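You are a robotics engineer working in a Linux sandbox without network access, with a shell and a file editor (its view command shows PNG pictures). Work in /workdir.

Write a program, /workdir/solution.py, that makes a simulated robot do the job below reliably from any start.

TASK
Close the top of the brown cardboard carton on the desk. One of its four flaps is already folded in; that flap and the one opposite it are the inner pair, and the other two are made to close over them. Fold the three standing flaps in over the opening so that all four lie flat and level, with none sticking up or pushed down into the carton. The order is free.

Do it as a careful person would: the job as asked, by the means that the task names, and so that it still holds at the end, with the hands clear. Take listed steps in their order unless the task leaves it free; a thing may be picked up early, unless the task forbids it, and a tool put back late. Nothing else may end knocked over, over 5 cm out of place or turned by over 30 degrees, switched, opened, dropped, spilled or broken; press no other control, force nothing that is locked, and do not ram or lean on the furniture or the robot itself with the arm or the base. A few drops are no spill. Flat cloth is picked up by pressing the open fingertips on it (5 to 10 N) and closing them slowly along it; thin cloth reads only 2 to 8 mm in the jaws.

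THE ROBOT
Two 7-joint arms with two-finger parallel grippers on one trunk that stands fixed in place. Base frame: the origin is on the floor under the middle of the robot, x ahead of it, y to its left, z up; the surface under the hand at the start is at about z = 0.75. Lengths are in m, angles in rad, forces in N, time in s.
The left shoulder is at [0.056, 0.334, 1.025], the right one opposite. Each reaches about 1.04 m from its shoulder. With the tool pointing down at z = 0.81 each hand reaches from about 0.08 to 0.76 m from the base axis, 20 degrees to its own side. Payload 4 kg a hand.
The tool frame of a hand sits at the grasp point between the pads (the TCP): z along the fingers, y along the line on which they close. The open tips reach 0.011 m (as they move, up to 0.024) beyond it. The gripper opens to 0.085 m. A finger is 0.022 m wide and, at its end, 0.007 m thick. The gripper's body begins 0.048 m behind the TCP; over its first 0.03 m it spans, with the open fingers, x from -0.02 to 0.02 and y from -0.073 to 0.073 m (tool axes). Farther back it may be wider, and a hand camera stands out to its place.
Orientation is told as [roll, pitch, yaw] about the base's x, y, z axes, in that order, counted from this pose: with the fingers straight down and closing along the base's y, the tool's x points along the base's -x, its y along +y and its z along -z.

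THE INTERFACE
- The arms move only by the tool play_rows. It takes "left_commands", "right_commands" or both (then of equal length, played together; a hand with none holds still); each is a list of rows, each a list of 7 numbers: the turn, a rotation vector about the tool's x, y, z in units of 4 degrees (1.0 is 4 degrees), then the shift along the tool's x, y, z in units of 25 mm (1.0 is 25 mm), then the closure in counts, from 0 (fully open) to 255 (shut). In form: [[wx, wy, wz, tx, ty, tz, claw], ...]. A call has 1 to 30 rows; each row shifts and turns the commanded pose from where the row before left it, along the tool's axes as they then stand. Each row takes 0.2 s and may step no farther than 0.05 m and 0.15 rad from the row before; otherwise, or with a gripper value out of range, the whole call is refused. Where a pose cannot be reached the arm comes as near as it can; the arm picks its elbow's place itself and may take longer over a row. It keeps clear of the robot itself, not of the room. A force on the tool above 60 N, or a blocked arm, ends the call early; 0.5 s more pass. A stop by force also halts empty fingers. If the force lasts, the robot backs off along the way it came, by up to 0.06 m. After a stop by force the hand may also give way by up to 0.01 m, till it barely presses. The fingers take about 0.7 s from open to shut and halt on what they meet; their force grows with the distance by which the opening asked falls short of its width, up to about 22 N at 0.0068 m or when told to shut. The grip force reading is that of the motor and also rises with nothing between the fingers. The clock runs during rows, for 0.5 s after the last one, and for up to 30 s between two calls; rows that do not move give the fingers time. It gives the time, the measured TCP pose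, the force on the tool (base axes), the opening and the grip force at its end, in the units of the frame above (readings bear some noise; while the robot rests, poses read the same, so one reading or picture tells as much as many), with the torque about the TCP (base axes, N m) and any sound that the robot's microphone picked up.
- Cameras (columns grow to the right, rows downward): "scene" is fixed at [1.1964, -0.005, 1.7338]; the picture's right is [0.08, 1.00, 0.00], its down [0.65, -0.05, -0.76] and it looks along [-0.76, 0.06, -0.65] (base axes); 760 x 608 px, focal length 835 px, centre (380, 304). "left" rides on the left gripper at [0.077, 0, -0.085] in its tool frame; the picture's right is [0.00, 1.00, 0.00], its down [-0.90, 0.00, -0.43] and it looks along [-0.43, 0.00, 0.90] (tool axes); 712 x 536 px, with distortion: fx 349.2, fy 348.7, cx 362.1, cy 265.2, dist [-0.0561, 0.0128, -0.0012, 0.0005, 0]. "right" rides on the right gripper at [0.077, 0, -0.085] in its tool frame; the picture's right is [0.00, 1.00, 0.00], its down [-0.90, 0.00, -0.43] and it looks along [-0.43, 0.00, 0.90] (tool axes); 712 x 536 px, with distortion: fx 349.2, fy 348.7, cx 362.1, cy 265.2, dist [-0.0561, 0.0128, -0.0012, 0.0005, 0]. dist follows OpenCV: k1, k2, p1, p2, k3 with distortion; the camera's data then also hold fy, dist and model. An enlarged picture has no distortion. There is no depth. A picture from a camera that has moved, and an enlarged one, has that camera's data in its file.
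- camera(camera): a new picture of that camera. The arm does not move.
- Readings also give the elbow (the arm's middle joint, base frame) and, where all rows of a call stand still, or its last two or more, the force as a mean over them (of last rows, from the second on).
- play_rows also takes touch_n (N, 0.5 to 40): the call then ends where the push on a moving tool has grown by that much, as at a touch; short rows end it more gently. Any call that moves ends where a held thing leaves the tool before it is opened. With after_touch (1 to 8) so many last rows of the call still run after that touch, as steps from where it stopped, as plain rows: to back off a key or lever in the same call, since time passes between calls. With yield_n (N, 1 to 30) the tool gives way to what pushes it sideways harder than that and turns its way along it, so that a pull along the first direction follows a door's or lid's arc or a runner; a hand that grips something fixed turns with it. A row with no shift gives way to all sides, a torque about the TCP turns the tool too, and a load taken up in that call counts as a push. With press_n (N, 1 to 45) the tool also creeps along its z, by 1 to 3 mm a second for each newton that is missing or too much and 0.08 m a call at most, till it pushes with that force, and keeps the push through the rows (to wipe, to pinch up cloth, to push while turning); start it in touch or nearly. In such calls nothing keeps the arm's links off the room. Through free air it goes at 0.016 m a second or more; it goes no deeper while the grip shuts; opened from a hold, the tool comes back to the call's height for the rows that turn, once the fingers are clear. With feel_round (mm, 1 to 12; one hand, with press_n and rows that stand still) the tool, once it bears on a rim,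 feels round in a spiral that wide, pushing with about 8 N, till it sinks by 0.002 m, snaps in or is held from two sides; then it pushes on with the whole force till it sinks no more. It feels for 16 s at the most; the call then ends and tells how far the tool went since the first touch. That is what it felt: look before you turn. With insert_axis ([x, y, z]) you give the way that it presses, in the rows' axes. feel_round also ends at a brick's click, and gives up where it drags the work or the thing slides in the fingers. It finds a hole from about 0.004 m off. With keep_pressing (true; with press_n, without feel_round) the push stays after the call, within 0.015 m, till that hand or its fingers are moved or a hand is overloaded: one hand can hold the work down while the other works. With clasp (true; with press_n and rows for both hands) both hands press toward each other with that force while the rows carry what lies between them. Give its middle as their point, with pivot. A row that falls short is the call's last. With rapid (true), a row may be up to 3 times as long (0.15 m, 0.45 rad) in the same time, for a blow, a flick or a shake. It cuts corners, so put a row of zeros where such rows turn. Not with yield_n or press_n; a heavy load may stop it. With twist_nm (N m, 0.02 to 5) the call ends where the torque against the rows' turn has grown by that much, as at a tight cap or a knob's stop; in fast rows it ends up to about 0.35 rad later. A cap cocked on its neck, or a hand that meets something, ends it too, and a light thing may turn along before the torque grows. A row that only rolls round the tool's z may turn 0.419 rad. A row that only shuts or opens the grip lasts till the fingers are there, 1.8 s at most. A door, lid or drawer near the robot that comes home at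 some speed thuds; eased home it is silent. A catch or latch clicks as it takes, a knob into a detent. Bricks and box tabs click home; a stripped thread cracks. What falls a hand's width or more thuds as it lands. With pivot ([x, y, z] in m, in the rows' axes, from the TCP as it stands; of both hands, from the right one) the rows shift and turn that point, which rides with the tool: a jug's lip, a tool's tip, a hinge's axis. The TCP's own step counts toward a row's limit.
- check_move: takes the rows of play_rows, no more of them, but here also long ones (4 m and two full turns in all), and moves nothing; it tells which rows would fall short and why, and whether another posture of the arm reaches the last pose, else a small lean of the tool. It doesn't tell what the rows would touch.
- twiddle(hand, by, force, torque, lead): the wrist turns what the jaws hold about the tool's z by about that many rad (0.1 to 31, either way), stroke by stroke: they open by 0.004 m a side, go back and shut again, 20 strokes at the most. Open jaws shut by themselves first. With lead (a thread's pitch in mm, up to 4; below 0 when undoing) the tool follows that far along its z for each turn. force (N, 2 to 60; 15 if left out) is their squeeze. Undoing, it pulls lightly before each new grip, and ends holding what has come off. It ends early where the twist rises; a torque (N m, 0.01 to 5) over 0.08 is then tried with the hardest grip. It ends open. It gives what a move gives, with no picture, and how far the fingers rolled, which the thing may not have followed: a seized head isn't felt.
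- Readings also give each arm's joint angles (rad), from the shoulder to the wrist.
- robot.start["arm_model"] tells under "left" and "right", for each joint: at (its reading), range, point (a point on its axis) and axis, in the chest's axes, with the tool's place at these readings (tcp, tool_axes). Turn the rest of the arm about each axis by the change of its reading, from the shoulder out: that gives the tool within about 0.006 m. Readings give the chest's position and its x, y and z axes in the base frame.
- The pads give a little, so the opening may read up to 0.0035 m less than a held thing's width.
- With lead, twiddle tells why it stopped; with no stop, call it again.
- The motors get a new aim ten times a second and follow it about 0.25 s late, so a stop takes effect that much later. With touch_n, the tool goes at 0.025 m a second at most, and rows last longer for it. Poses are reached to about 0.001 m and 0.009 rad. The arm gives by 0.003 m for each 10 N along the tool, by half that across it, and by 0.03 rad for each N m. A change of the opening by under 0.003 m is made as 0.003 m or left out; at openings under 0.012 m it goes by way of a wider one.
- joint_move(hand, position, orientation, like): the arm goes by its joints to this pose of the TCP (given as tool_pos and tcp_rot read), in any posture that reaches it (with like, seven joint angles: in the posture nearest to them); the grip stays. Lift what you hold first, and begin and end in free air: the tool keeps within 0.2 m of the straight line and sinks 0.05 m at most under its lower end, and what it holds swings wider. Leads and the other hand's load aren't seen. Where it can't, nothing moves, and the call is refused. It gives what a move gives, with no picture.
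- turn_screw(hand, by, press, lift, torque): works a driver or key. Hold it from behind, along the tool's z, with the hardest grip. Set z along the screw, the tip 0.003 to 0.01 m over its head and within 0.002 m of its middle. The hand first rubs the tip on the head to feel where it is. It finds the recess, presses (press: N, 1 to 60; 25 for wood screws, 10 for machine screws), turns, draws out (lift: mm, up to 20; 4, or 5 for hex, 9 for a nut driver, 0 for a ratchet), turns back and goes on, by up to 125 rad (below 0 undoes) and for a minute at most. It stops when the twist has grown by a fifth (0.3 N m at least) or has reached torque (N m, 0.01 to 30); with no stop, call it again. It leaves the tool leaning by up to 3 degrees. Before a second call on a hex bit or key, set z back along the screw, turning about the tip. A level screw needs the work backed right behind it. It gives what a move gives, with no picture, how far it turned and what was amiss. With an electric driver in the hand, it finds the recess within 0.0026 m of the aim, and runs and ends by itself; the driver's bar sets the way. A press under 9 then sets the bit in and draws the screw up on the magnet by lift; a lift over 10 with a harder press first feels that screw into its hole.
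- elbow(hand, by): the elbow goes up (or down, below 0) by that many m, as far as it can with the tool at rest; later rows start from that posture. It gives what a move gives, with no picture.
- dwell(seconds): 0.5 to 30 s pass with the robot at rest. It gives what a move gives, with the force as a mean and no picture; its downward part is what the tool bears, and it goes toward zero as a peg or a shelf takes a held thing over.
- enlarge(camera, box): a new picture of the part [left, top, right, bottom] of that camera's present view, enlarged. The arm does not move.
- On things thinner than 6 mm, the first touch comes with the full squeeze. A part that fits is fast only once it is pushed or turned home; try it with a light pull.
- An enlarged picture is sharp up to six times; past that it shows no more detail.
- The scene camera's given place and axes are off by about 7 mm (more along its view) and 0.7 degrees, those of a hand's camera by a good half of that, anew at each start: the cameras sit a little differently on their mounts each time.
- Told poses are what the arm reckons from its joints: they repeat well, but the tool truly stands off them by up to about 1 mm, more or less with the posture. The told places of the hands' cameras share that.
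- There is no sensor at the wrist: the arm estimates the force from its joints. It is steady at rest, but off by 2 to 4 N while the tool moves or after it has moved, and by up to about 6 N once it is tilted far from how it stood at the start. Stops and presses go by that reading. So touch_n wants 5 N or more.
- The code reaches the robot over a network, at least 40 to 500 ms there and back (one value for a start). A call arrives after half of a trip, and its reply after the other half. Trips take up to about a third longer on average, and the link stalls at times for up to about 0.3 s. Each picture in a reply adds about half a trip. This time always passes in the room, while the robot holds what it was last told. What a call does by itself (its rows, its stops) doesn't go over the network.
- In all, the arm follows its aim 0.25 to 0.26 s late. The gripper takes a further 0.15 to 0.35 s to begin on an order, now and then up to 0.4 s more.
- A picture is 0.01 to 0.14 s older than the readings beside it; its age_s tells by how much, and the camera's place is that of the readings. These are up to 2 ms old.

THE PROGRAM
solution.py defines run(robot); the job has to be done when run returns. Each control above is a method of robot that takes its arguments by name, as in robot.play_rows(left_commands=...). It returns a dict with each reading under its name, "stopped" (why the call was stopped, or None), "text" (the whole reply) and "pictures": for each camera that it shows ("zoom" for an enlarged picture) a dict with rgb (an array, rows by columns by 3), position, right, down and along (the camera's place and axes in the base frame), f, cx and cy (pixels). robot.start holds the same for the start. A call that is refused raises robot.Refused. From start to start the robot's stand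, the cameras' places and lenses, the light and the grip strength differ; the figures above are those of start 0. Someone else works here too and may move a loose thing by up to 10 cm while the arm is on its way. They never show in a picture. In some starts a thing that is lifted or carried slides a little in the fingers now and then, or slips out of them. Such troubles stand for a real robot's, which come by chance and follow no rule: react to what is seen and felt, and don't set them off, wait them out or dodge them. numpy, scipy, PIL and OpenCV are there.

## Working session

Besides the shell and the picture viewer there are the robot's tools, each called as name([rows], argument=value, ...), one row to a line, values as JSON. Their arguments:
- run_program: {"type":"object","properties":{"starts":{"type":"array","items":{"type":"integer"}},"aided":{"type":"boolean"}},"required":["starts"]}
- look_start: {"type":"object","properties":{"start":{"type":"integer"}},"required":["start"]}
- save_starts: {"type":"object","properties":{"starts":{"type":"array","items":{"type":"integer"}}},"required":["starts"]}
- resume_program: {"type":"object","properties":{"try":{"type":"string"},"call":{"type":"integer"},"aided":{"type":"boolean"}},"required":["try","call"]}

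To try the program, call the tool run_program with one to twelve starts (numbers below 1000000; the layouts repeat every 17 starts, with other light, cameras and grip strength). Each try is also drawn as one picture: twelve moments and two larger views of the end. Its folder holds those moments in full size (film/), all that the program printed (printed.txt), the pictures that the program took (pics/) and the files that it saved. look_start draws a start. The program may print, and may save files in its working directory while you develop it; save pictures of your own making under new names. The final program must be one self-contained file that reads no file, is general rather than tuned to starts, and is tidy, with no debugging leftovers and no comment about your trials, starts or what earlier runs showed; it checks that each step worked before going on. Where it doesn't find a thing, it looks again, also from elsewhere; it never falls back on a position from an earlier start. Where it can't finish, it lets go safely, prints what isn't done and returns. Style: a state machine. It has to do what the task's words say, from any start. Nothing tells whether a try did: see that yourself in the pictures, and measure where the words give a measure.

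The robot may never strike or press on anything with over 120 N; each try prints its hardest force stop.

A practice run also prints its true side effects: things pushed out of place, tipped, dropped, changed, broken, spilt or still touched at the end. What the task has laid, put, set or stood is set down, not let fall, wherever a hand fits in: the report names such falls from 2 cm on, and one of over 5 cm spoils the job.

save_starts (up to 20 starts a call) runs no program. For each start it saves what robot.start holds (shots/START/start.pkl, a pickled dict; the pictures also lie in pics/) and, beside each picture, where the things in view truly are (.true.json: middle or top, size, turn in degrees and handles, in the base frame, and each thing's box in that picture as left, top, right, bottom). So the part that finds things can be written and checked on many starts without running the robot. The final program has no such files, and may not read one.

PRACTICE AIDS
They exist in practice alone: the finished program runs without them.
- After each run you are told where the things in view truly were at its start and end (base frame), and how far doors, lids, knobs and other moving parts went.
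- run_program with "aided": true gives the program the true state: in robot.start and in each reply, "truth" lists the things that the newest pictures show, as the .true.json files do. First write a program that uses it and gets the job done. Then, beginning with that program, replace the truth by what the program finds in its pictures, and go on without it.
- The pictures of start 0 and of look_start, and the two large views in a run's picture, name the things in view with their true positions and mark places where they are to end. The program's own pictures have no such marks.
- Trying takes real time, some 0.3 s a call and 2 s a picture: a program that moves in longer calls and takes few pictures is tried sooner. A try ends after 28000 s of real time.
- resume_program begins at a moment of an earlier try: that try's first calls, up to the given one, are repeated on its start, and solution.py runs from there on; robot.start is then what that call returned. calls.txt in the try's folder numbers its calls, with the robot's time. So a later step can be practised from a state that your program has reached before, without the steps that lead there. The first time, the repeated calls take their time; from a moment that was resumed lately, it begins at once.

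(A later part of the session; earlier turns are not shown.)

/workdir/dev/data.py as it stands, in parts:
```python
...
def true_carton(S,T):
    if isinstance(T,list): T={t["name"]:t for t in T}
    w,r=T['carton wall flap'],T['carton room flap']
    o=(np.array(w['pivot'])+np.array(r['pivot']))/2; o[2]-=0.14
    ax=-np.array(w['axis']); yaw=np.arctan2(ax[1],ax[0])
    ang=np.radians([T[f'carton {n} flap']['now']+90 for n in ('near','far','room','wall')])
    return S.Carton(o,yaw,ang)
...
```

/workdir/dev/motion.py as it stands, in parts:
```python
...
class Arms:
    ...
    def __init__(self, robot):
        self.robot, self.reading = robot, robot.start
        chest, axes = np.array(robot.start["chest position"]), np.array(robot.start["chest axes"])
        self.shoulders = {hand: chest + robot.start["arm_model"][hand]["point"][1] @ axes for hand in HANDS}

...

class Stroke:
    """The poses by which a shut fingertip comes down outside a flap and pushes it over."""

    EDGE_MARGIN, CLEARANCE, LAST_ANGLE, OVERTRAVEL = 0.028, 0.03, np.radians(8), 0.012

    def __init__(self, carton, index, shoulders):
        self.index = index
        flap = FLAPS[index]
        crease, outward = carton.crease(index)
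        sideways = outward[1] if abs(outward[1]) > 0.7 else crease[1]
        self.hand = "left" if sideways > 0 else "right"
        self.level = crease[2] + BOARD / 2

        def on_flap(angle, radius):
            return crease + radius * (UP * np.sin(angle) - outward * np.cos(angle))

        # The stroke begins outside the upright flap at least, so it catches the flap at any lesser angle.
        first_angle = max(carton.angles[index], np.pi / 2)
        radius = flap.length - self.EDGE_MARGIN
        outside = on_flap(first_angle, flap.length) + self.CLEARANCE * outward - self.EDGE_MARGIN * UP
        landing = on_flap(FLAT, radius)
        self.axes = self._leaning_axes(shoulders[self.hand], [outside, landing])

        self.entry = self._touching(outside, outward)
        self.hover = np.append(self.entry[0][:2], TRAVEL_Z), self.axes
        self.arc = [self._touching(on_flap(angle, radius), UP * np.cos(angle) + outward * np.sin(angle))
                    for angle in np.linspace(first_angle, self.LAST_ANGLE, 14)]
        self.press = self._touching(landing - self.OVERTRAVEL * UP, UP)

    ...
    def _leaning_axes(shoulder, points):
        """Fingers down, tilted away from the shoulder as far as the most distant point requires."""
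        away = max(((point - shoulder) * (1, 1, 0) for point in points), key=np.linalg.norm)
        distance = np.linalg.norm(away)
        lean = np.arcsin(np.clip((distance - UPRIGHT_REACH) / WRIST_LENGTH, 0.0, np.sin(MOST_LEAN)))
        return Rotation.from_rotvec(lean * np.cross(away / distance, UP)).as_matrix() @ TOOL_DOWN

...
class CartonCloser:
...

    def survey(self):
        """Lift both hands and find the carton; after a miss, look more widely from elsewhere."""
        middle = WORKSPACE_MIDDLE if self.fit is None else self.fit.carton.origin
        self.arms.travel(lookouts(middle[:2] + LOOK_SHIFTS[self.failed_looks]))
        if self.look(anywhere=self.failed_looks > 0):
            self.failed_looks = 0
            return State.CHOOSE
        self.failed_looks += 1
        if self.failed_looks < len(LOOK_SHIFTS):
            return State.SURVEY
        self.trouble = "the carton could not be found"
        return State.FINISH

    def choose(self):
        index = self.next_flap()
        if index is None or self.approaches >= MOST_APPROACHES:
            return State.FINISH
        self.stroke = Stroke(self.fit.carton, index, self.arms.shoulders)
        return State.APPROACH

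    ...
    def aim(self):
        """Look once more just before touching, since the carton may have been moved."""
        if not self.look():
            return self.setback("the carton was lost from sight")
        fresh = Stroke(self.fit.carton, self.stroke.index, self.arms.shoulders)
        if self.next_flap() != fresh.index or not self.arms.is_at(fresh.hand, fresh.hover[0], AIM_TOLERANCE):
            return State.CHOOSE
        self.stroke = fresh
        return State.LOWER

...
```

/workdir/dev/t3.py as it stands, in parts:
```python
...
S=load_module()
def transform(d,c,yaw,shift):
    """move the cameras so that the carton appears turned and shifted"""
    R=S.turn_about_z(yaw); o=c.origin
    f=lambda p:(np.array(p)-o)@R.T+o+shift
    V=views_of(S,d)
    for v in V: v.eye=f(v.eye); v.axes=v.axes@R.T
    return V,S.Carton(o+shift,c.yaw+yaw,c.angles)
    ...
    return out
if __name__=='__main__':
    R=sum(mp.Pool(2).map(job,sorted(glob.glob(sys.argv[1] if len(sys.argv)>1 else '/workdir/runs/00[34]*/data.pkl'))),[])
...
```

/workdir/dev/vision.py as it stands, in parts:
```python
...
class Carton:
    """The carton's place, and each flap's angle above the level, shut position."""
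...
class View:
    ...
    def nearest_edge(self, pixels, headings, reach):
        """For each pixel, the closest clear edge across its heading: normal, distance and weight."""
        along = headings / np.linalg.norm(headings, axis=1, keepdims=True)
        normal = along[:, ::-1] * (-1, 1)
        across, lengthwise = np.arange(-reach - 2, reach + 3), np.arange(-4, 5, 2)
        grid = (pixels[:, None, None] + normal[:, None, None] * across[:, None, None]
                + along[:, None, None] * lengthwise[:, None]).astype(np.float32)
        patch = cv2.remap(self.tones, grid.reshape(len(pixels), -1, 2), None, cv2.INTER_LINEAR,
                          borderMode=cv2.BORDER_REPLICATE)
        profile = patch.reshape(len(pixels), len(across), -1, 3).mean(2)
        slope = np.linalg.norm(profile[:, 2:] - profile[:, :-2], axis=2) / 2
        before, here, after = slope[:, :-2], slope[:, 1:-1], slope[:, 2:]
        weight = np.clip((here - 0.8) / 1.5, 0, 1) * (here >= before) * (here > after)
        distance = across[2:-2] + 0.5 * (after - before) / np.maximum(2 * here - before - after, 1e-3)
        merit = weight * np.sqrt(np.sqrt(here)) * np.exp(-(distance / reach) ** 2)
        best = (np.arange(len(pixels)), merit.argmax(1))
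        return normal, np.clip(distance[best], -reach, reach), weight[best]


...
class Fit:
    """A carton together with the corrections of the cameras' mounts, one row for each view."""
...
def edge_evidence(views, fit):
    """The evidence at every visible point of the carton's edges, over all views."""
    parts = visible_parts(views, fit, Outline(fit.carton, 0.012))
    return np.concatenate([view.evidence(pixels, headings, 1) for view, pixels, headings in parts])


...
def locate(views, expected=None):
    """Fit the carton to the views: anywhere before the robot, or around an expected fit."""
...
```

run_program(starts=[2,3,4,5,6,7], aided=true)

```text
start 2: the program ran to its end; ended at 125 s after 46 calls; force stops 0; side effects: carton was pushed out of place; picture: runs/006_start2/film.png
truly, at the start (base frame, m): carton far flap middle [0.345, 0.0, 0.952], turned to 10.0 degrees (shut -90.0, open 72.0); carton wall flap middle [0.5, 0.146, 0.966], turned to 3.0 degrees (shut -90.0, open 3.0); carton room flap middle [0.5, -0.152, 0.953], turned to 10.0 degrees (shut -90.0, open 128.0); carton near flap middle [0.575, 0.0, 0.885], turned to -90.0 degrees (shut -90.0, open 104.0); open carton middle [0.5, 0.0, 0.82], turned 90.0 degrees; wet wipes pack middle [0.793, -0.255, 0.926]; place card middle [0.3, -0.39, 0.751], turned -85.0 degrees
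truly, at the end (base frame, m): carton far flap middle [0.535, 0.0, 0.885], turned to -90.0 degrees (shut -90.0, open 72.0); carton wall flap middle [0.611, 0.065, 0.89], turned to -90.0 degrees (shut -90.0, open 3.0); carton room flap middle [0.61, -0.078, 0.89], turned to -90.0 degrees (shut -90.0, open 128.0)
truly, parts that move: carton far flap turns from -90 (shut) to 72 (open) degrees: 10 at the start, -90 to 10 on the way, -90 at the end; carton wall flap turns from -90 (shut) to 3 (open) degrees: 3 at the start, -90 to 3 on the way, -90 at the end; carton room flap turns from -90 (shut) to 128 (open) degrees: 10 at the start, -90 to 10.1 on the way, -90 at the end; carton near flap turns from -90 (shut) to 104 (open) degrees: -90 at the start, -90 to -90 on the way, -90 at the end; back leaf of the table 9 card turns from 0 (shut) to 180 (open) degrees: -0 at the start, -0 to -0 on the way, -0 at the end
SHOVED [111.  -1.   0.] 0 [  0. 100. 100.  93.]
Done: all four flaps lie flat.
max err [3. 5. 1. 0. 1. 1. 2. 1.] felt [np.float64(0.2), np.float64(0.2), np.float64(-0.0)] strokes [0, 1, 1, 1] end [610.  -1. 750.] 0 [0. 0. 0. 0.]

start 3: the program ran to its end; ended at 129 s after 50 calls; force stops 0; side effects: carton was pushed out of place; picture: runs/006_start3/film.png
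truly, at the start (base frame, m): carton far flap middle [0.395, 0.05, 0.952], turned to 10.0 degrees (shut -90.0, open 72.0); carton wall flap middle [0.55, 0.196, 0.966], turned to 3.0 degrees (shut -90.0, open 3.0); carton room flap middle [0.55, -0.102, 0.953], turned to 10.0 degrees (shut -90.0, open 128.0); carton near flap middle [0.625, 0.05, 0.885], turned to -90.0 degrees (shut -90.0, open 104.0); open carton middle [0.55, 0.05, 0.82], turned 90.0 degrees
truly, at the end (base frame, m): carton far flap middle [0.473, 0.155, 0.885], turned to -90.0 degrees (shut -90.0, open 72.0); carton wall flap middle [0.548, 0.22, 0.89], turned to -90.0 degrees (shut -90.0, open 3.0); carton room flap middle [0.548, 0.078, 0.89], turned to -90.0 degrees (shut -90.0, open 128.0)
truly, parts that move: carton far flap turns from -90 (shut) to 72 (open) degrees: 10 at the start, -90 to 10 on the way, -90 at the end; carton wall flap turns from -90 (shut) to 3 (open) degrees: 3 at the start, -90 to 3 on the way, -90 at the end; carton room flap turns from -90 (shut) to 128 (open) degrees: 10 at the start, -90 to 10.1 on the way, -90 at the end; carton near flap turns from -90 (shut) to 104 (open) degrees: -90 at the start, -90 to -90 on the way, -90 at the end; back leaf of the table 9 card turns from 0 (shut) to 180 (open) degrees: -0 at the start, -0 to -0 on the way, -0 at the end
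SHOVED [ -2. 105.   0.] 1 [  0. 100. 100.  93.]
Done: all four flaps lie flat.
max err [2. 2. 2. 0. 1. 1. 2. 1.] felt [np.float64(1.0), np.float64(0.3), np.float64(1.1)] strokes [0, 1, 1, 1] end [548. 156. 750.] 1 [0. 0. 0. 0.]

start 4: the program ran to its end; ended at 144 s after 50 calls; force stops 0; side effects: carton was pushed out of place; picture: runs/006_start4/film.png
truly, at the start (base frame, m): carton far flap middle [0.395, 0.0, 0.952], turned to 10.0 degrees (shut -90.0, open 72.0); carton wall flap middle [0.55, 0.146, 0.966], turned to 3.0 degrees (shut -90.0, open 3.0); carton room flap middle [0.55, -0.152, 0.953], turned to 10.0 degrees (shut -90.0, open 128.0); carton near flap middle [0.625, 0.0, 0.885], turned to -90.0 degrees (shut -90.0, open 104.0); open carton middle [0.55, 0.0, 0.82], turned 90.0 degrees; place card middle [0.35, -0.39, 0.751], turned -85.0 degrees
truly, at the end (base frame, m): carton far flap middle [0.46, -0.08, 0.885], turned to -90.0 degrees (shut -90.0, open 72.0); carton wall flap middle [0.542, -0.024, 0.89], turned to -90.0 degrees (shut -90.0, open 3.0); carton room flap middle [0.525, -0.166, 0.89], turned to -90.0 degrees (shut -90.0, open 128.0)
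truly, parts that move: carton far flap turns from -90 (shut) to 72 (open) degrees: 10 at the start, -90 to 10 on the way, -90 at the end; carton wall flap turns from -90 (shut) to 3 (open) degrees: 3 at the start, -90 to 3 on the way, -90 at the end; carton room flap turns from -90 (shut) to 128 (open) degrees: 10 at the start, -90 to 10.1 on the way, -90 at the end; carton near flap turns from -90 (shut) to 104 (open) degrees: -90 at the start, -90 to -90 on the way, -90 at the end; back leaf of the table 8 card turns from 0 (shut) to 180 (open) degrees: -0 at the start, -0 to -0 on the way, -0 at the end
SHOVED [-16. -89.   0.] -7 [  0.   0. 100.  93.]
Done: all four flaps lie flat.
max err [4. 5. 3. 0. 1. 2. 3. 1.] felt [np.float64(2.2), np.float64(1.2), np.float64(1.3)] strokes [0, 1, 1, 1] end [534. -89. 750.] -7 [0. 0. 0. 0.]

start 5: the program ran to its end; ended at 135 s after 56 calls; force stops 0; side effects: carton was pushed out of place; picture: runs/006_start5/film.png
truly, at the start (base frame, m): carton far flap middle [0.345, 0.0, 0.952], turned to 10.0 degrees (shut -90.0, open 72.0); carton wall flap middle [0.5, 0.146, 0.966], turned to 3.0 degrees (shut -90.0, open 3.0); carton room flap middle [0.5, -0.152, 0.953], turned to 10.0 degrees (shut -90.0, open 128.0); carton near flap middle [0.575, 0.0, 0.885], turned to -90.0 degrees (shut -90.0, open 104.0); open carton middle [0.5, 0.0, 0.82], turned 90.0 degrees
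truly, at the end (base frame, m): carton far flap middle [0.497, 0.005, 0.885], turned to -90.0 degrees (shut -90.0, open 72.0); carton wall flap middle [0.564, 0.079, 0.89], turned to -90.0 degrees (shut -90.0, open 3.0); carton room flap middle [0.581, -0.062, 0.89], turned to -90.0 degrees (shut -90.0, open 128.0)
truly, parts that move: carton far flap turns from -90 (shut) to 72 (open) degrees: 10 at the start, -90 to 10 on the way, -90 at the end; carton wall flap turns from -90 (shut) to 3 (open) degrees: 3 at the start, -90 to 3 on the way, -90 at the end; carton room flap turns from -90 (shut) to 128 (open) degrees: 10 at the start, -90 to 10 on the way, -90 at the end; carton near flap turns from -90 (shut) to 104 (open) degrees: -90 at the start, -90 to -90 on the way, -90 at the end
SHOVED [72. 14.  0.] 7 [  0. 100. 100.  93.]
second inner flap: the push was stopped early; looking again.
Done: all four flaps lie flat.
max err [3. 4. 3. 0. 3. 3. 2. 1.] felt [np.float64(2.3), np.float64(0.1), np.float64(0.3)] strokes [0, 2, 1, 1] end [572.  14. 750.] 7 [0. 0. 0. 0.]

start 6: the program ran to its end; ended at 144 s after 57 calls; force stops 0; side effects: carton was pushed out of place; picture: runs/006_start6/film.png
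truly, at the start (base frame, m): carton far flap middle [0.395, 0.05, 0.952], turned to 10.0 degrees (shut -90.0, open 72.0); carton wall flap middle [0.55, 0.196, 0.966], turned to 3.0 degrees (shut -90.0, open 3.0); carton room flap middle [0.55, -0.103, 0.953], turned to 10.0 degrees (shut -90.0, open 128.0); carton near flap middle [0.625, 0.05, 0.885], turned to -90.0 degrees (shut -90.0, open 104.0); open carton middle [0.55, 0.05, 0.82], turned 90.0 degrees; place card middle [0.35, -0.34, 0.751], turned -85.0 degrees
truly, at the end (base frame, m): carton far flap middle [0.476, -0.001, 0.885], turned to -90.0 degrees (shut -90.0, open 72.0); carton wall flap middle [0.551, 0.064, 0.89], turned to -90.0 degrees (shut -90.0, open 3.0); carton room flap middle [0.55, -0.078, 0.89], turned to -90.0 degrees (shut -90.0, open 128.0)
truly, parts that move: carton far flap turns from -90 (shut) to 72 (open) degrees: 10 at the start, -90 to 10 on the way, -90 at the end; carton wall flap turns from -90 (shut) to 3 (open) degrees: 3 at the start, -90 to 3 on the way, -90 at the end; carton room flap turns from -90 (shut) to 128 (open) degrees: 10 at the start, -90 to 10.9 on the way, -90 at the end; carton near flap turns from -90 (shut) to 104 (open) degrees: -90 at the start, -90 to -90 on the way, -90 at the end
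SHOVED [  0. -50.   0.] 0 [  0.   0. 100.  93.]
Done: all four flaps lie flat.
max err [3. 2. 3. 0. 1. 1. 2. 1.] felt [np.float64(-1.2), np.float64(-8.4), np.float64(-3.0), np.float64(-2.2)] strokes [0, 1, 2, 1] end [550.  -1. 750.] 0 [0. 0. 0. 0.]

start 7: the program ran to its end; ended at 146 s after 57 calls; force stops 0; side effects: carton was pushed out of place; picture: runs/006_start7/film.png
truly, at the start (base frame, m): carton far flap middle [0.395, 0.0, 0.952], turned to 10.0 degrees (shut -90.0, open 72.0); carton wall flap middle [0.55, 0.146, 0.966], turned to 3.0 degrees (shut -90.0, open 3.0); carton room flap middle [0.55, -0.152, 0.953], turned to 10.0 degrees (shut -90.0, open 128.0); carton near flap middle [0.625, 0.0, 0.885], turned to -90.0 degrees (shut -90.0, open 104.0); open carton middle [0.55, 0.0, 0.82], turned 90.0 degrees
truly, at the end (base frame, m): carton far flap middle [0.468, 0.089, 0.885], turned to -90.0 degrees (shut -90.0, open 72.0); carton wall flap middle [0.54, 0.158, 0.89], turned to -90.0 degrees (shut -90.0, open 3.0); carton room flap middle [0.547, 0.016, 0.89], turned to -90.0 degrees (shut -90.0, open 128.0)
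truly, parts that move: carton far flap turns from -90 (shut) to 72 (open) degrees: 10 at the start, -90 to 10 on the way, -90 at the end; carton wall flap turns from -90 (shut) to 3 (open) degrees: 3 at the start, -90 to 3 on the way, -90 at the end; carton room flap turns from -90 (shut) to 128 (open) degrees: 10 at the start, -90 to 10 on the way, -90 at the end; carton near flap turns from -90 (shut) to 104 (open) degrees: -90 at the start, -90 to -90 on the way, -90 at the end
SHOVED [-6. 93.  0.] 3 [ 0.  0.  0. 93.]
Done: all four flaps lie flat.
max err [2. 3. 1. 0. 1. 1. 1. 1.] felt [np.float64(-0.6), np.float64(0.4), np.float64(0.3), np.float64(-0.5)] strokes [0, 1, 1, 2] end [544.  94. 750.] 3 [0. 0. 0. 0.]
```

```bash
cd /workdir/dev; python3 - <<'EOF'
s=open('motion.py').read()
s=s.replace('''class Stroke:
''','''def hand_for(carton, index):
    """The hand on the flap's side of the carton, or else on its side of the robot."""
    crease, outward = carton.crease(index)
    return "left" if (outward[1] if abs(outward[1]) > 0.7 else crease[1]) > 0 else "right"


class Stroke:
''')
s=s.replace('''    def __init__(self, carton, index, shoulders):
        self.index = index
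''','''    def __init__(self, carton, index, hand, shoulder):
        self.index, self.hand = index, hand
''')
s=s.replace('''        sideways = outward[1] if abs(outward[1]) > 0.7 else crease[1]
        self.hand = "left" if sideways > 0 else "right"
''','')
s=s.replace("self._leaning_axes(shoulders[self.hand], ","self._leaning_axes(shoulder, ")
s=s.replace("        self.stroke = Stroke(self.fit.carton, index, self.arms.shoulders)\n","        self.stroke = self.plan(index, hand_for(self.fit.carton, index))\n")
s=s.replace("fresh = Stroke(self.fit.carton, self.stroke.index, self.arms.shoulders)","fresh = self.plan(self.stroke.index, self.stroke.hand)")
s=s.replace('''    def survey(self):''','''    def plan(self, index, hand):
        return Stroke(self.fit.carton, index, hand, self.arms.shoulders[hand])

    def survey(self):''')
open('motion.py','w').write(s)
v=open('vision.py').read()
v=v.replace("along = headings / np.linalg.norm(headings, axis=1, keepdims=True)","along = headings / (np.linalg.norm(headings, axis=1, keepdims=True) + 1e-9)")
open('vision.py','w').write(v)
EOF
cat > t6.py <<'EOF'
from t3 import *
def degrade(d,rng):
    for p in d['pics'].values():
        im=p['rgb'].astype(np.float32)*rng.uniform(0.55,1.35)*rng.uniform(0.92,1.08,3)
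        im=cv2.GaussianBlur(im,(0,0),rng.uniform(0.3,1.3))
        im+=rng.normal(0,rng.uniform(0,4),im.shape)
        p['rgb']=np.clip(im,0,255).astype(np.uint8)
def job(a):
    path,mode=a
    D=pickle.load(open(path,'rb')); rng=np.random.default_rng(sum(map(ord,path))); out=[]; M={}
    for d in D:
        c0=true_carton(S,d['truth']); first=d['tag']=='v0'
        if mode=='degrade': degrade(d,rng)
        V,c=transform(d,c0,0 if first else rng.uniform(-.3,.3),np.append(rng.uniform(-.07,.07,2),0)*(not first))
        ang=c0.angles.copy()
        if mode=='wrong':
            up=[i for i in range(4) if ang[i]>0.1]
            if up: ang[up[0]]=0
            else: ang[3]=1.6
        exp=None if first or (mode=='global') else S.Fit(S.Carton(c0.origin,c0.yaw,ang),np.array([M[n] for n in d['pics']]))
        f=S.locate(V,exp); ev=S.edge_evidence(V,f); M.update(zip(d['pics'],f.mounts))
        dy=(f.carton.yaw-c.yaw+np.pi)%(2*np.pi)-np.pi
        out.append((path.split('/')[-2],d['tag'],0,(f.carton.origin-c.origin)*1000,np.degrees(dy),np.degrees(f.carton.angles-c.angles),ev.mean()+S.CHANCE,len(ev),np.degrees(c.angles)))
    return out
if __name__=='__main__':
    np.set_printoptions(precision=1)
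    for mode in sys.argv[2:]:
        R=sum(mp.Pool(2).map(job,[(p,mode) for p in sorted(glob.glob(sys.argv[1]))],1),[])
        print('==',mode,len(R))
        for r in R:
            if np.abs(r[3]).max()>10 or abs(r[4])>2 or np.abs(r[5]).max()>4.5 or r[6]<0.62: print(r[0],r[1],r[3],'%.1f'%r[4],r[5],'%.2f'%r[6],r[7],r[8].round())
        print('quality',np.round(np.percentile([r[6] for r in R],[0,5,50,100])*100),'seen',np.percentile([r[7] for r in R],[0,5,50,100]))
EOF
export OMP_NUM_THREADS=1 OPENBLAS_NUM_THREADS=1; time python3 t6.py '/workdir/runs/006*/data.pkl' wrong degrade global 2>&1 | tail -40
```

```text
== wrong 50
006_start2 x [-3.  -2.2 -2.8] -0.2 [  0.    0.    1.6 -93.1] 0.83 426 [ 0.  0.  0. 93.]
006_start2 x [-2.7 -3.3  0.4] -0.2 [ -0.    0.   -1.8 -20.4] 0.75 553 [0. 0. 0. 0.]
006_start3 x [-1.3  0.1 -3. ] -0.2 [  0.   -0.    1.5 -93.3] 0.85 504 [ 0.  0.  0. 93.]
006_start4 x [-5.7 -2.2 -3.8] 0.3 [ -0.   -0.    1.8 -92.7] 0.82 479 [ 0.  0.  0. 93.]
006_start6 x [-1.6  0.6 -0.5] -0.2 [ -0.    0.    2.  -92.4] 0.83 486 [ 0.  0.  0. 93.]
006_start6 x [-2.2  0.2  3.1] -0.3 [ -0.   -0.    1.1 -21.9] 0.71 636 [0. 0. 0. 0.]
006_start7 x [ 0.3 -2.7 -0.8] -0.0 [  0.    0.    1.2 -93.9] 0.85 587 [ 0.  0.  0. 93.]
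006_start7 x [ 2.3 -3.4  0.6] -0.1 [ 0.   0.   2.  -8.7] 0.78 689 [0. 0. 0. 0.]
quality [71. 79. 83. 90.] seen [426.  494.1 694.5 951. ]
== degrade 50
quality [77. 79. 83. 89.] seen [517. 587. 697. 952.]
== global 50
006_start2 x [-3.1 -2.1 -2.8] -0.2 [ -0.   -0.    1.6 -93.1] 0.83 426 [ 0.  0.  0. 93.]
006_start3 x [-2.   0.5 -3.8] -0.2 [ -0.    0.    1.7 -93. ] 0.84 505 [ 0.  0.  0. 93.]
006_start4 x [-5.7 -2.2 -3.8] 0.3 [ -0.   -0.    1.8 -92.7] 0.82 479 [ 0.  0.  0. 93.]
006_start6 x [-1.6  0.6 -0.5] -0.2 [ -0.    0.    2.  -92.4] 0.83 486 [ 0.  0.  0. 93.]
006_start7 x [ 0.6 -2.4 -3. ] 0.1 [ -0.   -0.    2.7 -93.5] 0.85 649 [ 0.  0.  0. 93.]
006_start7 x [ 0.5 -1.2 -2.6] 0.1 [ -0.    0.    2.1 -93.1] 0.84 560 [ 0.  0.  0. 93.]
quality [79. 80. 84. 90.] seen [426.  494.6 693.  951. ]
real	5m40.231s
user	10m5.317s
sys	0m2.689s
```

```bash
cd /workdir/dev; wc -l head.py vision.py motion.py harness.py; cat head.py vision.py
```

```text
   16 head.py
  386 vision.py
  317 motion.py
   72 harness.py
  791 total
"""Close the top of a cardboard carton.

The carton is found by fitting a model of its edges to the pictures of all three cameras.
Each standing flap is then pushed over with a shut fingertip, along the arc of its crease,
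and pressed until it is felt to lie on its stop: first the inner pair, then the outer pair.
"""
from dataclasses import dataclass, replace
from enum import Enum, auto

import cv2
import numpy as np
from scipy.spatial.transform import Rotation

UP = np.array([0.0, 0.0, 1.0])
HANDS = ("left", "right")

# ---------------------------------------------------------------- the carton

DESK_Z = 0.75
HALF_SIZE = np.array([0.145, 0.1435])
HEIGHT = 0.14
BOARD = 0.004


@dataclass(frozen=True)
class Flap:
    """A flap in the carton's own axes, whose origin is the middle of its bottom."""
    name: str
    inner: bool
    outward: tuple
    crease_offset: float
    crease_height: float
    length: float
    half_width: float


FLAPS = (
    Flap("first inner flap", True, (1, 0, 0), 0.143, 0.135, 0.136, 0.138),
    Flap("second inner flap", True, (-1, 0, 0), 0.143, 0.135, 0.136, 0.138),
    Flap("short outer flap", False, (0, -1, 0), 0.1415, 0.140, 0.128, 0.144),
    Flap("long outer flap", False, (0, 1, 0), 0.1415, 0.140, 0.152, 0.144),
)
FLAT, STANDING = 0.0, np.radians(96)


def turn_about_z(angle):
    c, s = np.cos(angle), np.sin(angle)
    return np.array([[c, -s, 0.0], [s, c, 0.0], [0.0, 0.0, 1.0]])


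@dataclass(frozen=True)
class Carton:
    """The carton's place, and each flap's angle above the level, shut position."""
    origin: np.ndarray
    yaw: float
    angles: np.ndarray

    def to_base(self, points):
        return points @ turn_about_z(self.yaw).T + self.origin

    def with_angle(self, index, angle):
        angles = self.angles.copy()
        angles[index] = angle
        return replace(self, angles=angles)

    def covers(self, index):
        """Whether this is an inner flap that lies under a lowered outer one, and so is flat."""
        return FLAPS[index].inner and any(
            not flap.inner and angle < np.radians(60) for flap, angle in zip(FLAPS, self.angles))

    def relabelled(self, quarters):
        """The carton turned by quarter turns, with the same sides standing as before."""
        outward = np.array([flap.outward for flap in FLAPS])
        sides = (outward @ turn_about_z(quarters * np.pi / 2).T @ outward.T).argmax(1)
        return Carton(self.origin, self.yaw + quarters * np.pi / 2, self.angles[sides])

    def crease(self, index):
        """The middle of a flap's crease, and the level direction out of the carton there."""
        flap = FLAPS[index]
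        middle = np.multiply(flap.outward, flap.crease_offset) + UP * flap.crease_height
        return self.to_base(middle), turn_about_z(self.yaw) @ flap.outward

    def panels(self):
        """The corners of the four flaps, then of the four walls; the first two lie on the crease."""
        flaps, walls = [], []
        for flap, angle in zip(FLAPS, self.angles):
            out = np.array(flap.outward, float)
            along = np.array([-out[1], out[0], 0.0])
            middle = out * flap.crease_offset + UP * flap.crease_height
            reach = flap.length * (UP * np.sin(angle) - out * np.cos(angle))
            a, b = middle - along * flap.half_width, middle + along * flap.half_width
            flaps.append([a, b, b + reach, a + reach])
            size = np.append(HALF_SIZE, 0.0)
            a, b, rise = (out - along) * size, (out + along) * size, UP * flap.crease_height
            walls.append([a + rise, b + rise, b, a])
        return self.to_base(np.array(flaps + walls))


def edge_table():
    """Every edge as (panel, first corner, second corner)."""
    flaps = [(p, a, b) for p in range(4) for a, b in ((1, 2), (2, 3), (3, 0))]
    walls = [(p, a, b) for p in range(4, 8) for a, b in ((0, 1), (1, 2), (2, 3))]
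    return np.array(flaps + walls)


EDGES = edge_table()


class Outline:
    """Points spread over the carton's edges, each tied to its edge so that it moves with it."""

    def __init__(self, carton, spacing, panels=range(8)):
        corners = carton.panels()
        rows, shares = [], []
        for panel, a, b in EDGES:
            if panel in panels:
                count = round(np.linalg.norm(corners[panel, a] - corners[panel, b]) / spacing)
                rows += [(panel, a, b)] * count
                shares += list((np.arange(count) + 0.5) / count)
        self.panel, self.first, self.second = np.array(rows).T
        self.share = np.array(shares)[:, None]

    def place(self, carton):
        """The points and their edges' directions in the base frame."""
        corners = carton.panels()
        a, b = corners[self.panel, self.first], corners[self.panel, self.second]
        return a + self.share * (b - a), (b - a) / np.linalg.norm(b - a, axis=1, keepdims=True)


def in_sight(carton, points, eye):
    """Which of the points no panel of the carton hides from the eye."""
    corners = carton.panels()
    origin, u, v = corners[:, 0], corners[:, 1] - corners[:, 0], corners[:, 3] - corners[:, 0]
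    normal = np.cross(u, v)
    rays = eye - points
    rays /= np.linalg.norm(rays, axis=1, keepdims=True)
    offset = origin[None] - points[:, None]
    way = (offset * normal).sum(2) / (rays @ normal.T + 1e-12)
    hit = way[..., None] * rays[:, None] - offset
    s, t = (hit * u).sum(2) / (u * u).sum(1), (hit * v).sum(2) / (v * v).sum(1)
    return ~((way > BOARD) & (s > 0) & (s < 1) & (t > 0) & (t < 1)).any(1)


# ---------------------------------------------------------------- pictures

DIRECTIONS = 12
CHANCE = 0.35


class View:
    """One picture without distortion, with its edge maps and the parts that the arms hide."""

    def __init__(self, name, picture, arm_spheres):
        self.eye = np.array(picture["position"], float)
        self.axes = np.array([picture[k] for k in ("right", "down", "along")], float)
        self.focal = np.array([picture["f"], picture.get("fy", picture["f"])])
        self.centre = np.array([picture["cx"], picture["cy"]])
        self.doubt = np.repeat([0.012, 0.007] if name == "scene" else [0.005, 0.003], 3)
        rgb = np.asarray(picture["rgb"], np.float32)
        if picture.get("dist") is not None:
            matrix = np.diag([*self.focal, 1.0])
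            matrix[:2, 2] = self.centre
            rgb = cv2.undistort(rgb, matrix, np.array(picture["dist"], float))
        self.size = np.array(rgb.shape[1::-1])
        self.tones = self._tones(rgb)
        self.clear = self._clear_of_arms(arm_spheres)
        self.ridges = self._ridges()
        self.maps = {}

    @staticmethod
    def _tones(rgb):
        """Log brightness and two log colour ratios, each in units of its own grain."""
        red, green, blue = cv2.split(np.log(cv2.GaussianBlur(rgb, (0, 0), 0.8) + 40.0))
        tones = [(red + green + blue) / 3, red - green, green - blue]
        for i, floor in enumerate((0.004, 0.0012, 0.002)):
            tones[i] = cv2.GaussianBlur(tones[i], (0, 0), 1.2 if i else 0.6)
            tones[i] /= max(floor, np.median(np.abs(np.diff(tones[i][::4], axis=1))))
        return cv2.merge(tones)

    def _clear_of_arms(self, spheres):
        """A half-size mask of the pixels whose rays pass all of the arms' spheres."""
        columns, rows = np.meshgrid(*(np.arange(4, n, 8) for n in self.size))
        rays = np.dstack([(np.dstack([columns, rows]) - self.centre) / self.focal, np.ones(rows.shape)])
        rays = (rays / np.linalg.norm(rays, axis=2, keepdims=True)) @ self.axes
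        offsets = spheres[:, :3] - self.eye
        depth = rays @ offsets.T
        hidden = ((depth > 0) & ((offsets ** 2).sum(1) - depth ** 2 < spheres[:, 3] ** 2)).any(2)
        clear = cv2.resize((~hidden).astype(np.uint8), tuple(self.size // 2), interpolation=cv2.INTER_NEAREST)
        return cv2.erode(clear, np.ones((7, 7), np.uint8), borderValue=0) > 0

    def _ridges(self):
        """For each direction, a half-size map from 0 to 1 of how clearly an edge runs that way."""
        small = cv2.resize(self.tones, tuple(self.size // 2), interpolation=cv2.INTER_AREA)
        x, y = np.meshgrid(np.arange(-5, 6), np.arange(-5, 6))
        strength, crest = [], []
        for angle in np.arange(DIRECTIONS) * np.pi / DIRECTIONS:
            along, across = x * np.cos(angle) + y * np.sin(angle), y * np.cos(angle) - x * np.sin(angle)
            kernel = across * np.exp(-0.5 * (along / 2.5) ** 2 - 0.5 * (across / 0.7) ** 2)
            step = cv2.filter2D(small, -1, kernel / (kernel * across).sum())
            strength.append(np.sqrt(cv2.transform(step * step, np.ones((1, 3)))))
            shift = (round(np.cos(angle)), -round(np.sin(angle)))
            beside = [np.roll(strength[-1], np.multiply(shift, side), axis=(0, 1)) for side in (1, -1)]
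            crest.append(strength[-1] >= np.maximum(*beside))
        strength = np.array(strength)
        aligned = (strength >= 0.8 * strength.max(0)) & crest
        grain = cv2.GaussianBlur(np.minimum(strength.min(0), 3.0), (0, 0), 6) + 0.2
        return np.clip((strength / grain - 2.2) / 2.0, 0.0, 1.0) * aligned

    def edge_map(self, slack):
        """The evidence for an edge within so many half-size pixels; zero where nothing is seen."""
        if slack not in self.maps:
            disc = cv2.getStructuringElement(cv2.MORPH_ELLIPSE, (2 * slack + 1,) * 2)
            self.maps[slack] = np.array([
                (cv2.blur(cv2.dilate(ridge, disc), (slack + 1 | 1,) * 2) - CHANCE) * self.clear
                for ridge in self.ridges])
        return self.maps[slack]

    def project(self, points, directions, mount):
        """Pixels of points, and the picture directions of edges through them.

        mount is a correction of the camera: a turn, then a shift, in its own axes.
        """
        axes = self.axes.T @ Rotation.from_rotvec(mount[:3]).as_matrix()
        local, heading = (points - self.eye - mount[3:] @ self.axes) @ axes, directions @ axes
        flat = local[..., :2] / np.maximum(local[..., 2:], 1e-3)
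        return flat * self.focal + self.centre, heading[..., :2] - flat * heading[..., 2:]

    def cells(self, pixels):
        """Row and column in the half-size maps; pixels off the picture fall on the masked border."""
        cell = np.clip((pixels + 0.5) / 2, 0, self.size // 2 - 1).astype(int)
        return cell[..., 1], cell[..., 0]

    def shows(self, carton, points, pixels):
        """Which of these points of the carton are in the picture and not hidden."""
        return in_sight(carton, points, self.eye) & self.clear[self.cells(pixels)]

    def evidence(self, pixels, headings, slack):
        turn = np.arctan2(headings[..., 1], headings[..., 0]) * (DIRECTIONS / np.pi)
        return self.edge_map(slack)[(np.rint(turn).astype(int) % DIRECTIONS, *self.cells(pixels))]

    def nearest_edge(self, pixels, headings, reach):
        """For each pixel, the closest clear edge across its heading: normal, distance and weight."""
        along = headings / (np.linalg.norm(headings, axis=1, keepdims=True) + 1e-9)
        normal = along[:, ::-1] * (-1, 1)
        across, lengthwise = np.arange(-reach - 2, reach + 3), np.arange(-4, 5, 2)
        grid = (pixels[:, None, None] + normal[:, None, None] * across[:, None, None]
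                + along[:, None, None] * lengthwise[:, None]).astype(np.float32)
        patch = cv2.remap(self.tones, grid.reshape(len(pixels), -1, 2), None, cv2.INTER_LINEAR,
                          borderMode=cv2.BORDER_REPLICATE)
        profile = patch.reshape(len(pixels), len(across), -1, 3).mean(2)
        slope = np.linalg.norm(profile[:, 2:] - profile[:, :-2], axis=2) / 2
        before, here, after = slope[:, :-2], slope[:, 1:-1], slope[:, 2:]
        weight = np.clip((here - 0.8) / 1.5, 0, 1) * (here >= before) * (here > after)
        distance = across[2:-2] + 0.5 * (after - before) / np.maximum(2 * here - before - after, 1e-3)
        merit = weight * np.sqrt(np.sqrt(here)) * np.exp(-(distance / reach) ** 2)
        best = (np.arange(len(pixels)), merit.argmax(1))
        return normal, np.clip(distance[best], -reach, reach), weight[best]


# ---------------------------------------------------------------- finding the carton

WORKSPACE_MIDDLE, WORKSPACE_SPAN = np.array([0.52, 0.0, DESK_Z]), (0.28, 0.36)
TRACKING_SPAN = (0.15, 0.15)
SCAN_ANGLES = np.radians(np.arange(-21, 151, 3))


@dataclass(frozen=True)
class Fit:
    """A carton together with the corrections of the cameras' mounts, one row for each view."""
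    carton: Carton
    mounts: np.ndarray

    def with_angle(self, index, angle):
        return replace(self, carton=self.carton.with_angle(index, angle))


def visible_parts(views, fit, outline):
    """For each view, the pixels and headings of those points of the outline that it shows."""
    points, directions = outline.place(fit.carton)
    for view, mount in zip(views, fit.mounts):
        pixels, headings = view.project(points, directions, mount)
        seen = view.shows(fit.carton, points, pixels)
        yield view, pixels[seen], headings[seen]


def edge_evidence(views, fit):
    """The evidence at every visible point of the carton's edges, over all views."""
    parts = visible_parts(views, fit, Outline(fit.carton, 0.012))
    return np.concatenate([view.evidence(pixels, headings, 1) for view, pixels, headings in parts])


def search(views, mounts, around, yaw, span, count):
    """Rough cartons at the places where a rim with flat or standing flaps matches best."""
    xs, ys = (np.arange(-s, s + 1e-6, 0.0125) for s in span)
    places = around + np.stack(np.meshgrid(xs, ys, [0.0], indexing="ij"), -1).reshape(-1, 3)

    def match(carton, panel):
        points, directions = Outline(carton, 0.045, [panel]).place(carton)
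        return sum(view.evidence(*view.project(points + places[:, None], directions, mount), 4).sum(1)
                   for view, mount in zip(views, mounts))

    yaws = yaw + np.radians(np.arange(-45, 45, 5))
    totals, stands = [], []
    for turn in yaws:
        shut, upright = (Carton(np.zeros(3), turn, np.full(4, angle)) for angle in (FLAT, STANDING))
        flaps = np.array([[match(carton, side) for side in range(4)] for carton in (shut, upright)])
        totals.append(flaps.max(0).sum(0) + sum(match(shut, 4 + side) for side in range(4)))
        stands.append(flaps.argmax(0))
    totals, found = np.array(totals), []
    for _ in range(count):
        turn, place = np.unravel_index(totals.argmax(), totals.shape)
        found.append(Carton(places[place], yaws[turn], np.where(stands[turn][:, place], STANDING, FLAT)))
        near = np.linalg.norm(places - places[place], axis=1) < 0.02
        totals[np.ix_(np.abs(yaws - yaws[turn]) < 0.1, near)] = -np.inf
    return found


def align(views, fit, slack):
    """Pan and tilt each camera so that the whole outline falls best on its picture's edges."""
    mounts = fit.mounts.copy()
    for mount, (view, pixels, headings) in zip(mounts, visible_parts(views, fit, Outline(fit.carton, 0.015))):
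        spread = view.focal[0] * view.doubt[0] + 4
        steps = 2 * np.arange(-round(1.5 * spread), round(1.5 * spread) + 1)
        shifts = np.stack(np.meshgrid(steps, steps), -1).reshape(-1, 2)
        scores = view.evidence(pixels + shifts[:, None], headings, slack).sum(1)
        right, down = shifts[(scores - ((shifts / spread) ** 2).sum(1)).argmax()] / view.focal
        mount[:2] += down, -right
    return replace(fit, mounts=mounts)


def scan_flaps(views, fit):
    """Set each flap to the angle that best explains edges which the rest of the carton does not."""
    for index in reversed(range(len(FLAPS))):
        if fit.carton.covers(index):
            fit = fit.with_angle(index, FLAT)
            continue
        spare = {}
        rest = Outline(fit.carton, 0.003, [panel for panel in range(8) if panel != index])
        for view, pixels, _ in visible_parts(views, fit, rest):
            taken = np.zeros(view.clear.shape, np.uint8)
            taken[view.cells(pixels)] = 1
            spare[view] = cv2.dilate(taken, np.ones((5, 5), np.uint8)) == 0
        outline = Outline(fit.carton, 0.012, [index])
        tries = [fit] + [fit.with_angle(index, angle) for angle in SCAN_ANGLES]
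        scores = np.array([sum(view.evidence(pixels, headings, 1)[spare[view][view.cells(pixels)]].sum()
                               for view, pixels, headings in visible_parts(views, one, outline))
                           for one in tries])
        if scores.max() > scores[0] + 6:
            fit = tries[scores.argmax()]
    return fit


def refine(views, fit, reaches):
    """Gauss-Newton steps that draw the visible edges onto the nearest edges of the pictures."""
    outline = Outline(fit.carton, 0.012)

    def unpack(x):
        return Fit(Carton(x[:3], x[3], x[4:8]), x[8:].reshape(-1, 6))

    x = np.concatenate([fit.carton.origin, [fit.carton.yaw], fit.carton.angles, fit.mounts.ravel()])
    prior = np.concatenate([x[:2], [DESK_Z], x[3:8], np.zeros(fit.mounts.size)])
    play = [1e-3 if fit.carton.covers(index) else 0.1 for index in range(len(FLAPS))]
    doubt = np.concatenate([[0.1, 0.1, 0.003, 0.5], play, *(view.doubt for view in views)])
    for reach in reaches:
        fit = unpack(x)
        points, directions = outline.place(fit.carton)
        moved = [outline.place(unpack(x + step).carton)[0] for step in np.eye(len(x))[:8] * 1e-5]
        rows, gaps = [np.diag(1 / doubt)], [(prior - x) / doubt]
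        for k, (view, mount) in enumerate(zip(views, fit.mounts)):
            pixels, headings = view.project(points, directions, mount)
            normal, distance, weight = view.nearest_edge(pixels, headings, reach)
            weight = weight * view.shows(fit.carton, points, pixels)
            weight = np.sqrt(weight / (1 + (3 * distance / reach) ** 2)) / (2.0 + reach / 3)
            shifted = [view.project(p, directions, mount)[0] for p in moved]
            shifted += [view.project(points, directions, mount + step)[0] for step in np.eye(6) * 1e-5]
            slopes = np.zeros((len(points), len(x)))
            slopes[:, np.r_[0:8, 8 + 6 * k:14 + 6 * k]] = ((shifted - pixels) * normal).sum(2).T / 1e-5
            rows.append(slopes * weight[:, None])
            gaps.append(distance * weight)
        x = x + np.linalg.lstsq(np.vstack(rows), np.concatenate(gaps), rcond=None)[0]
    return unpack(x)


def best_fit(views, mounts, cartons):
    """Of several rough cartons, the one that matches best once it is fitted."""
    fits = [refine(views, align(views, Fit(carton, mounts), 3), (12, 10, 8, 6, 4)) for carton in cartons]
    return max(fits, key=lambda fit: edge_evidence(views, fit).sum())


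def locate(views, expected=None):
    """Fit the carton to the views: anywhere before the robot, or around an expected fit."""
    if expected is None:
        mounts = np.zeros((len(views), 6))
        fit = best_fit(views, mounts, search(views, mounts, WORKSPACE_MIDDLE, 0.0, WORKSPACE_SPAN, 4))
        fit = best_fit(views, fit.mounts, [fit.carton.relabelled(quarters) for quarters in (0, 1, 2, -1)])
    else:
        before = expected.carton
        found = search(views, expected.mounts, before.origin, before.yaw, TRACKING_SPAN, 2)
        fit = best_fit(views, expected.mounts, [before] + [replace(one, angles=before.angles) for one in found])
    for _ in range(2):
        fit = refine(views, align(views, scan_flaps(views, fit), 1), (8, 6, 4, 3, 3))
    return fit
```

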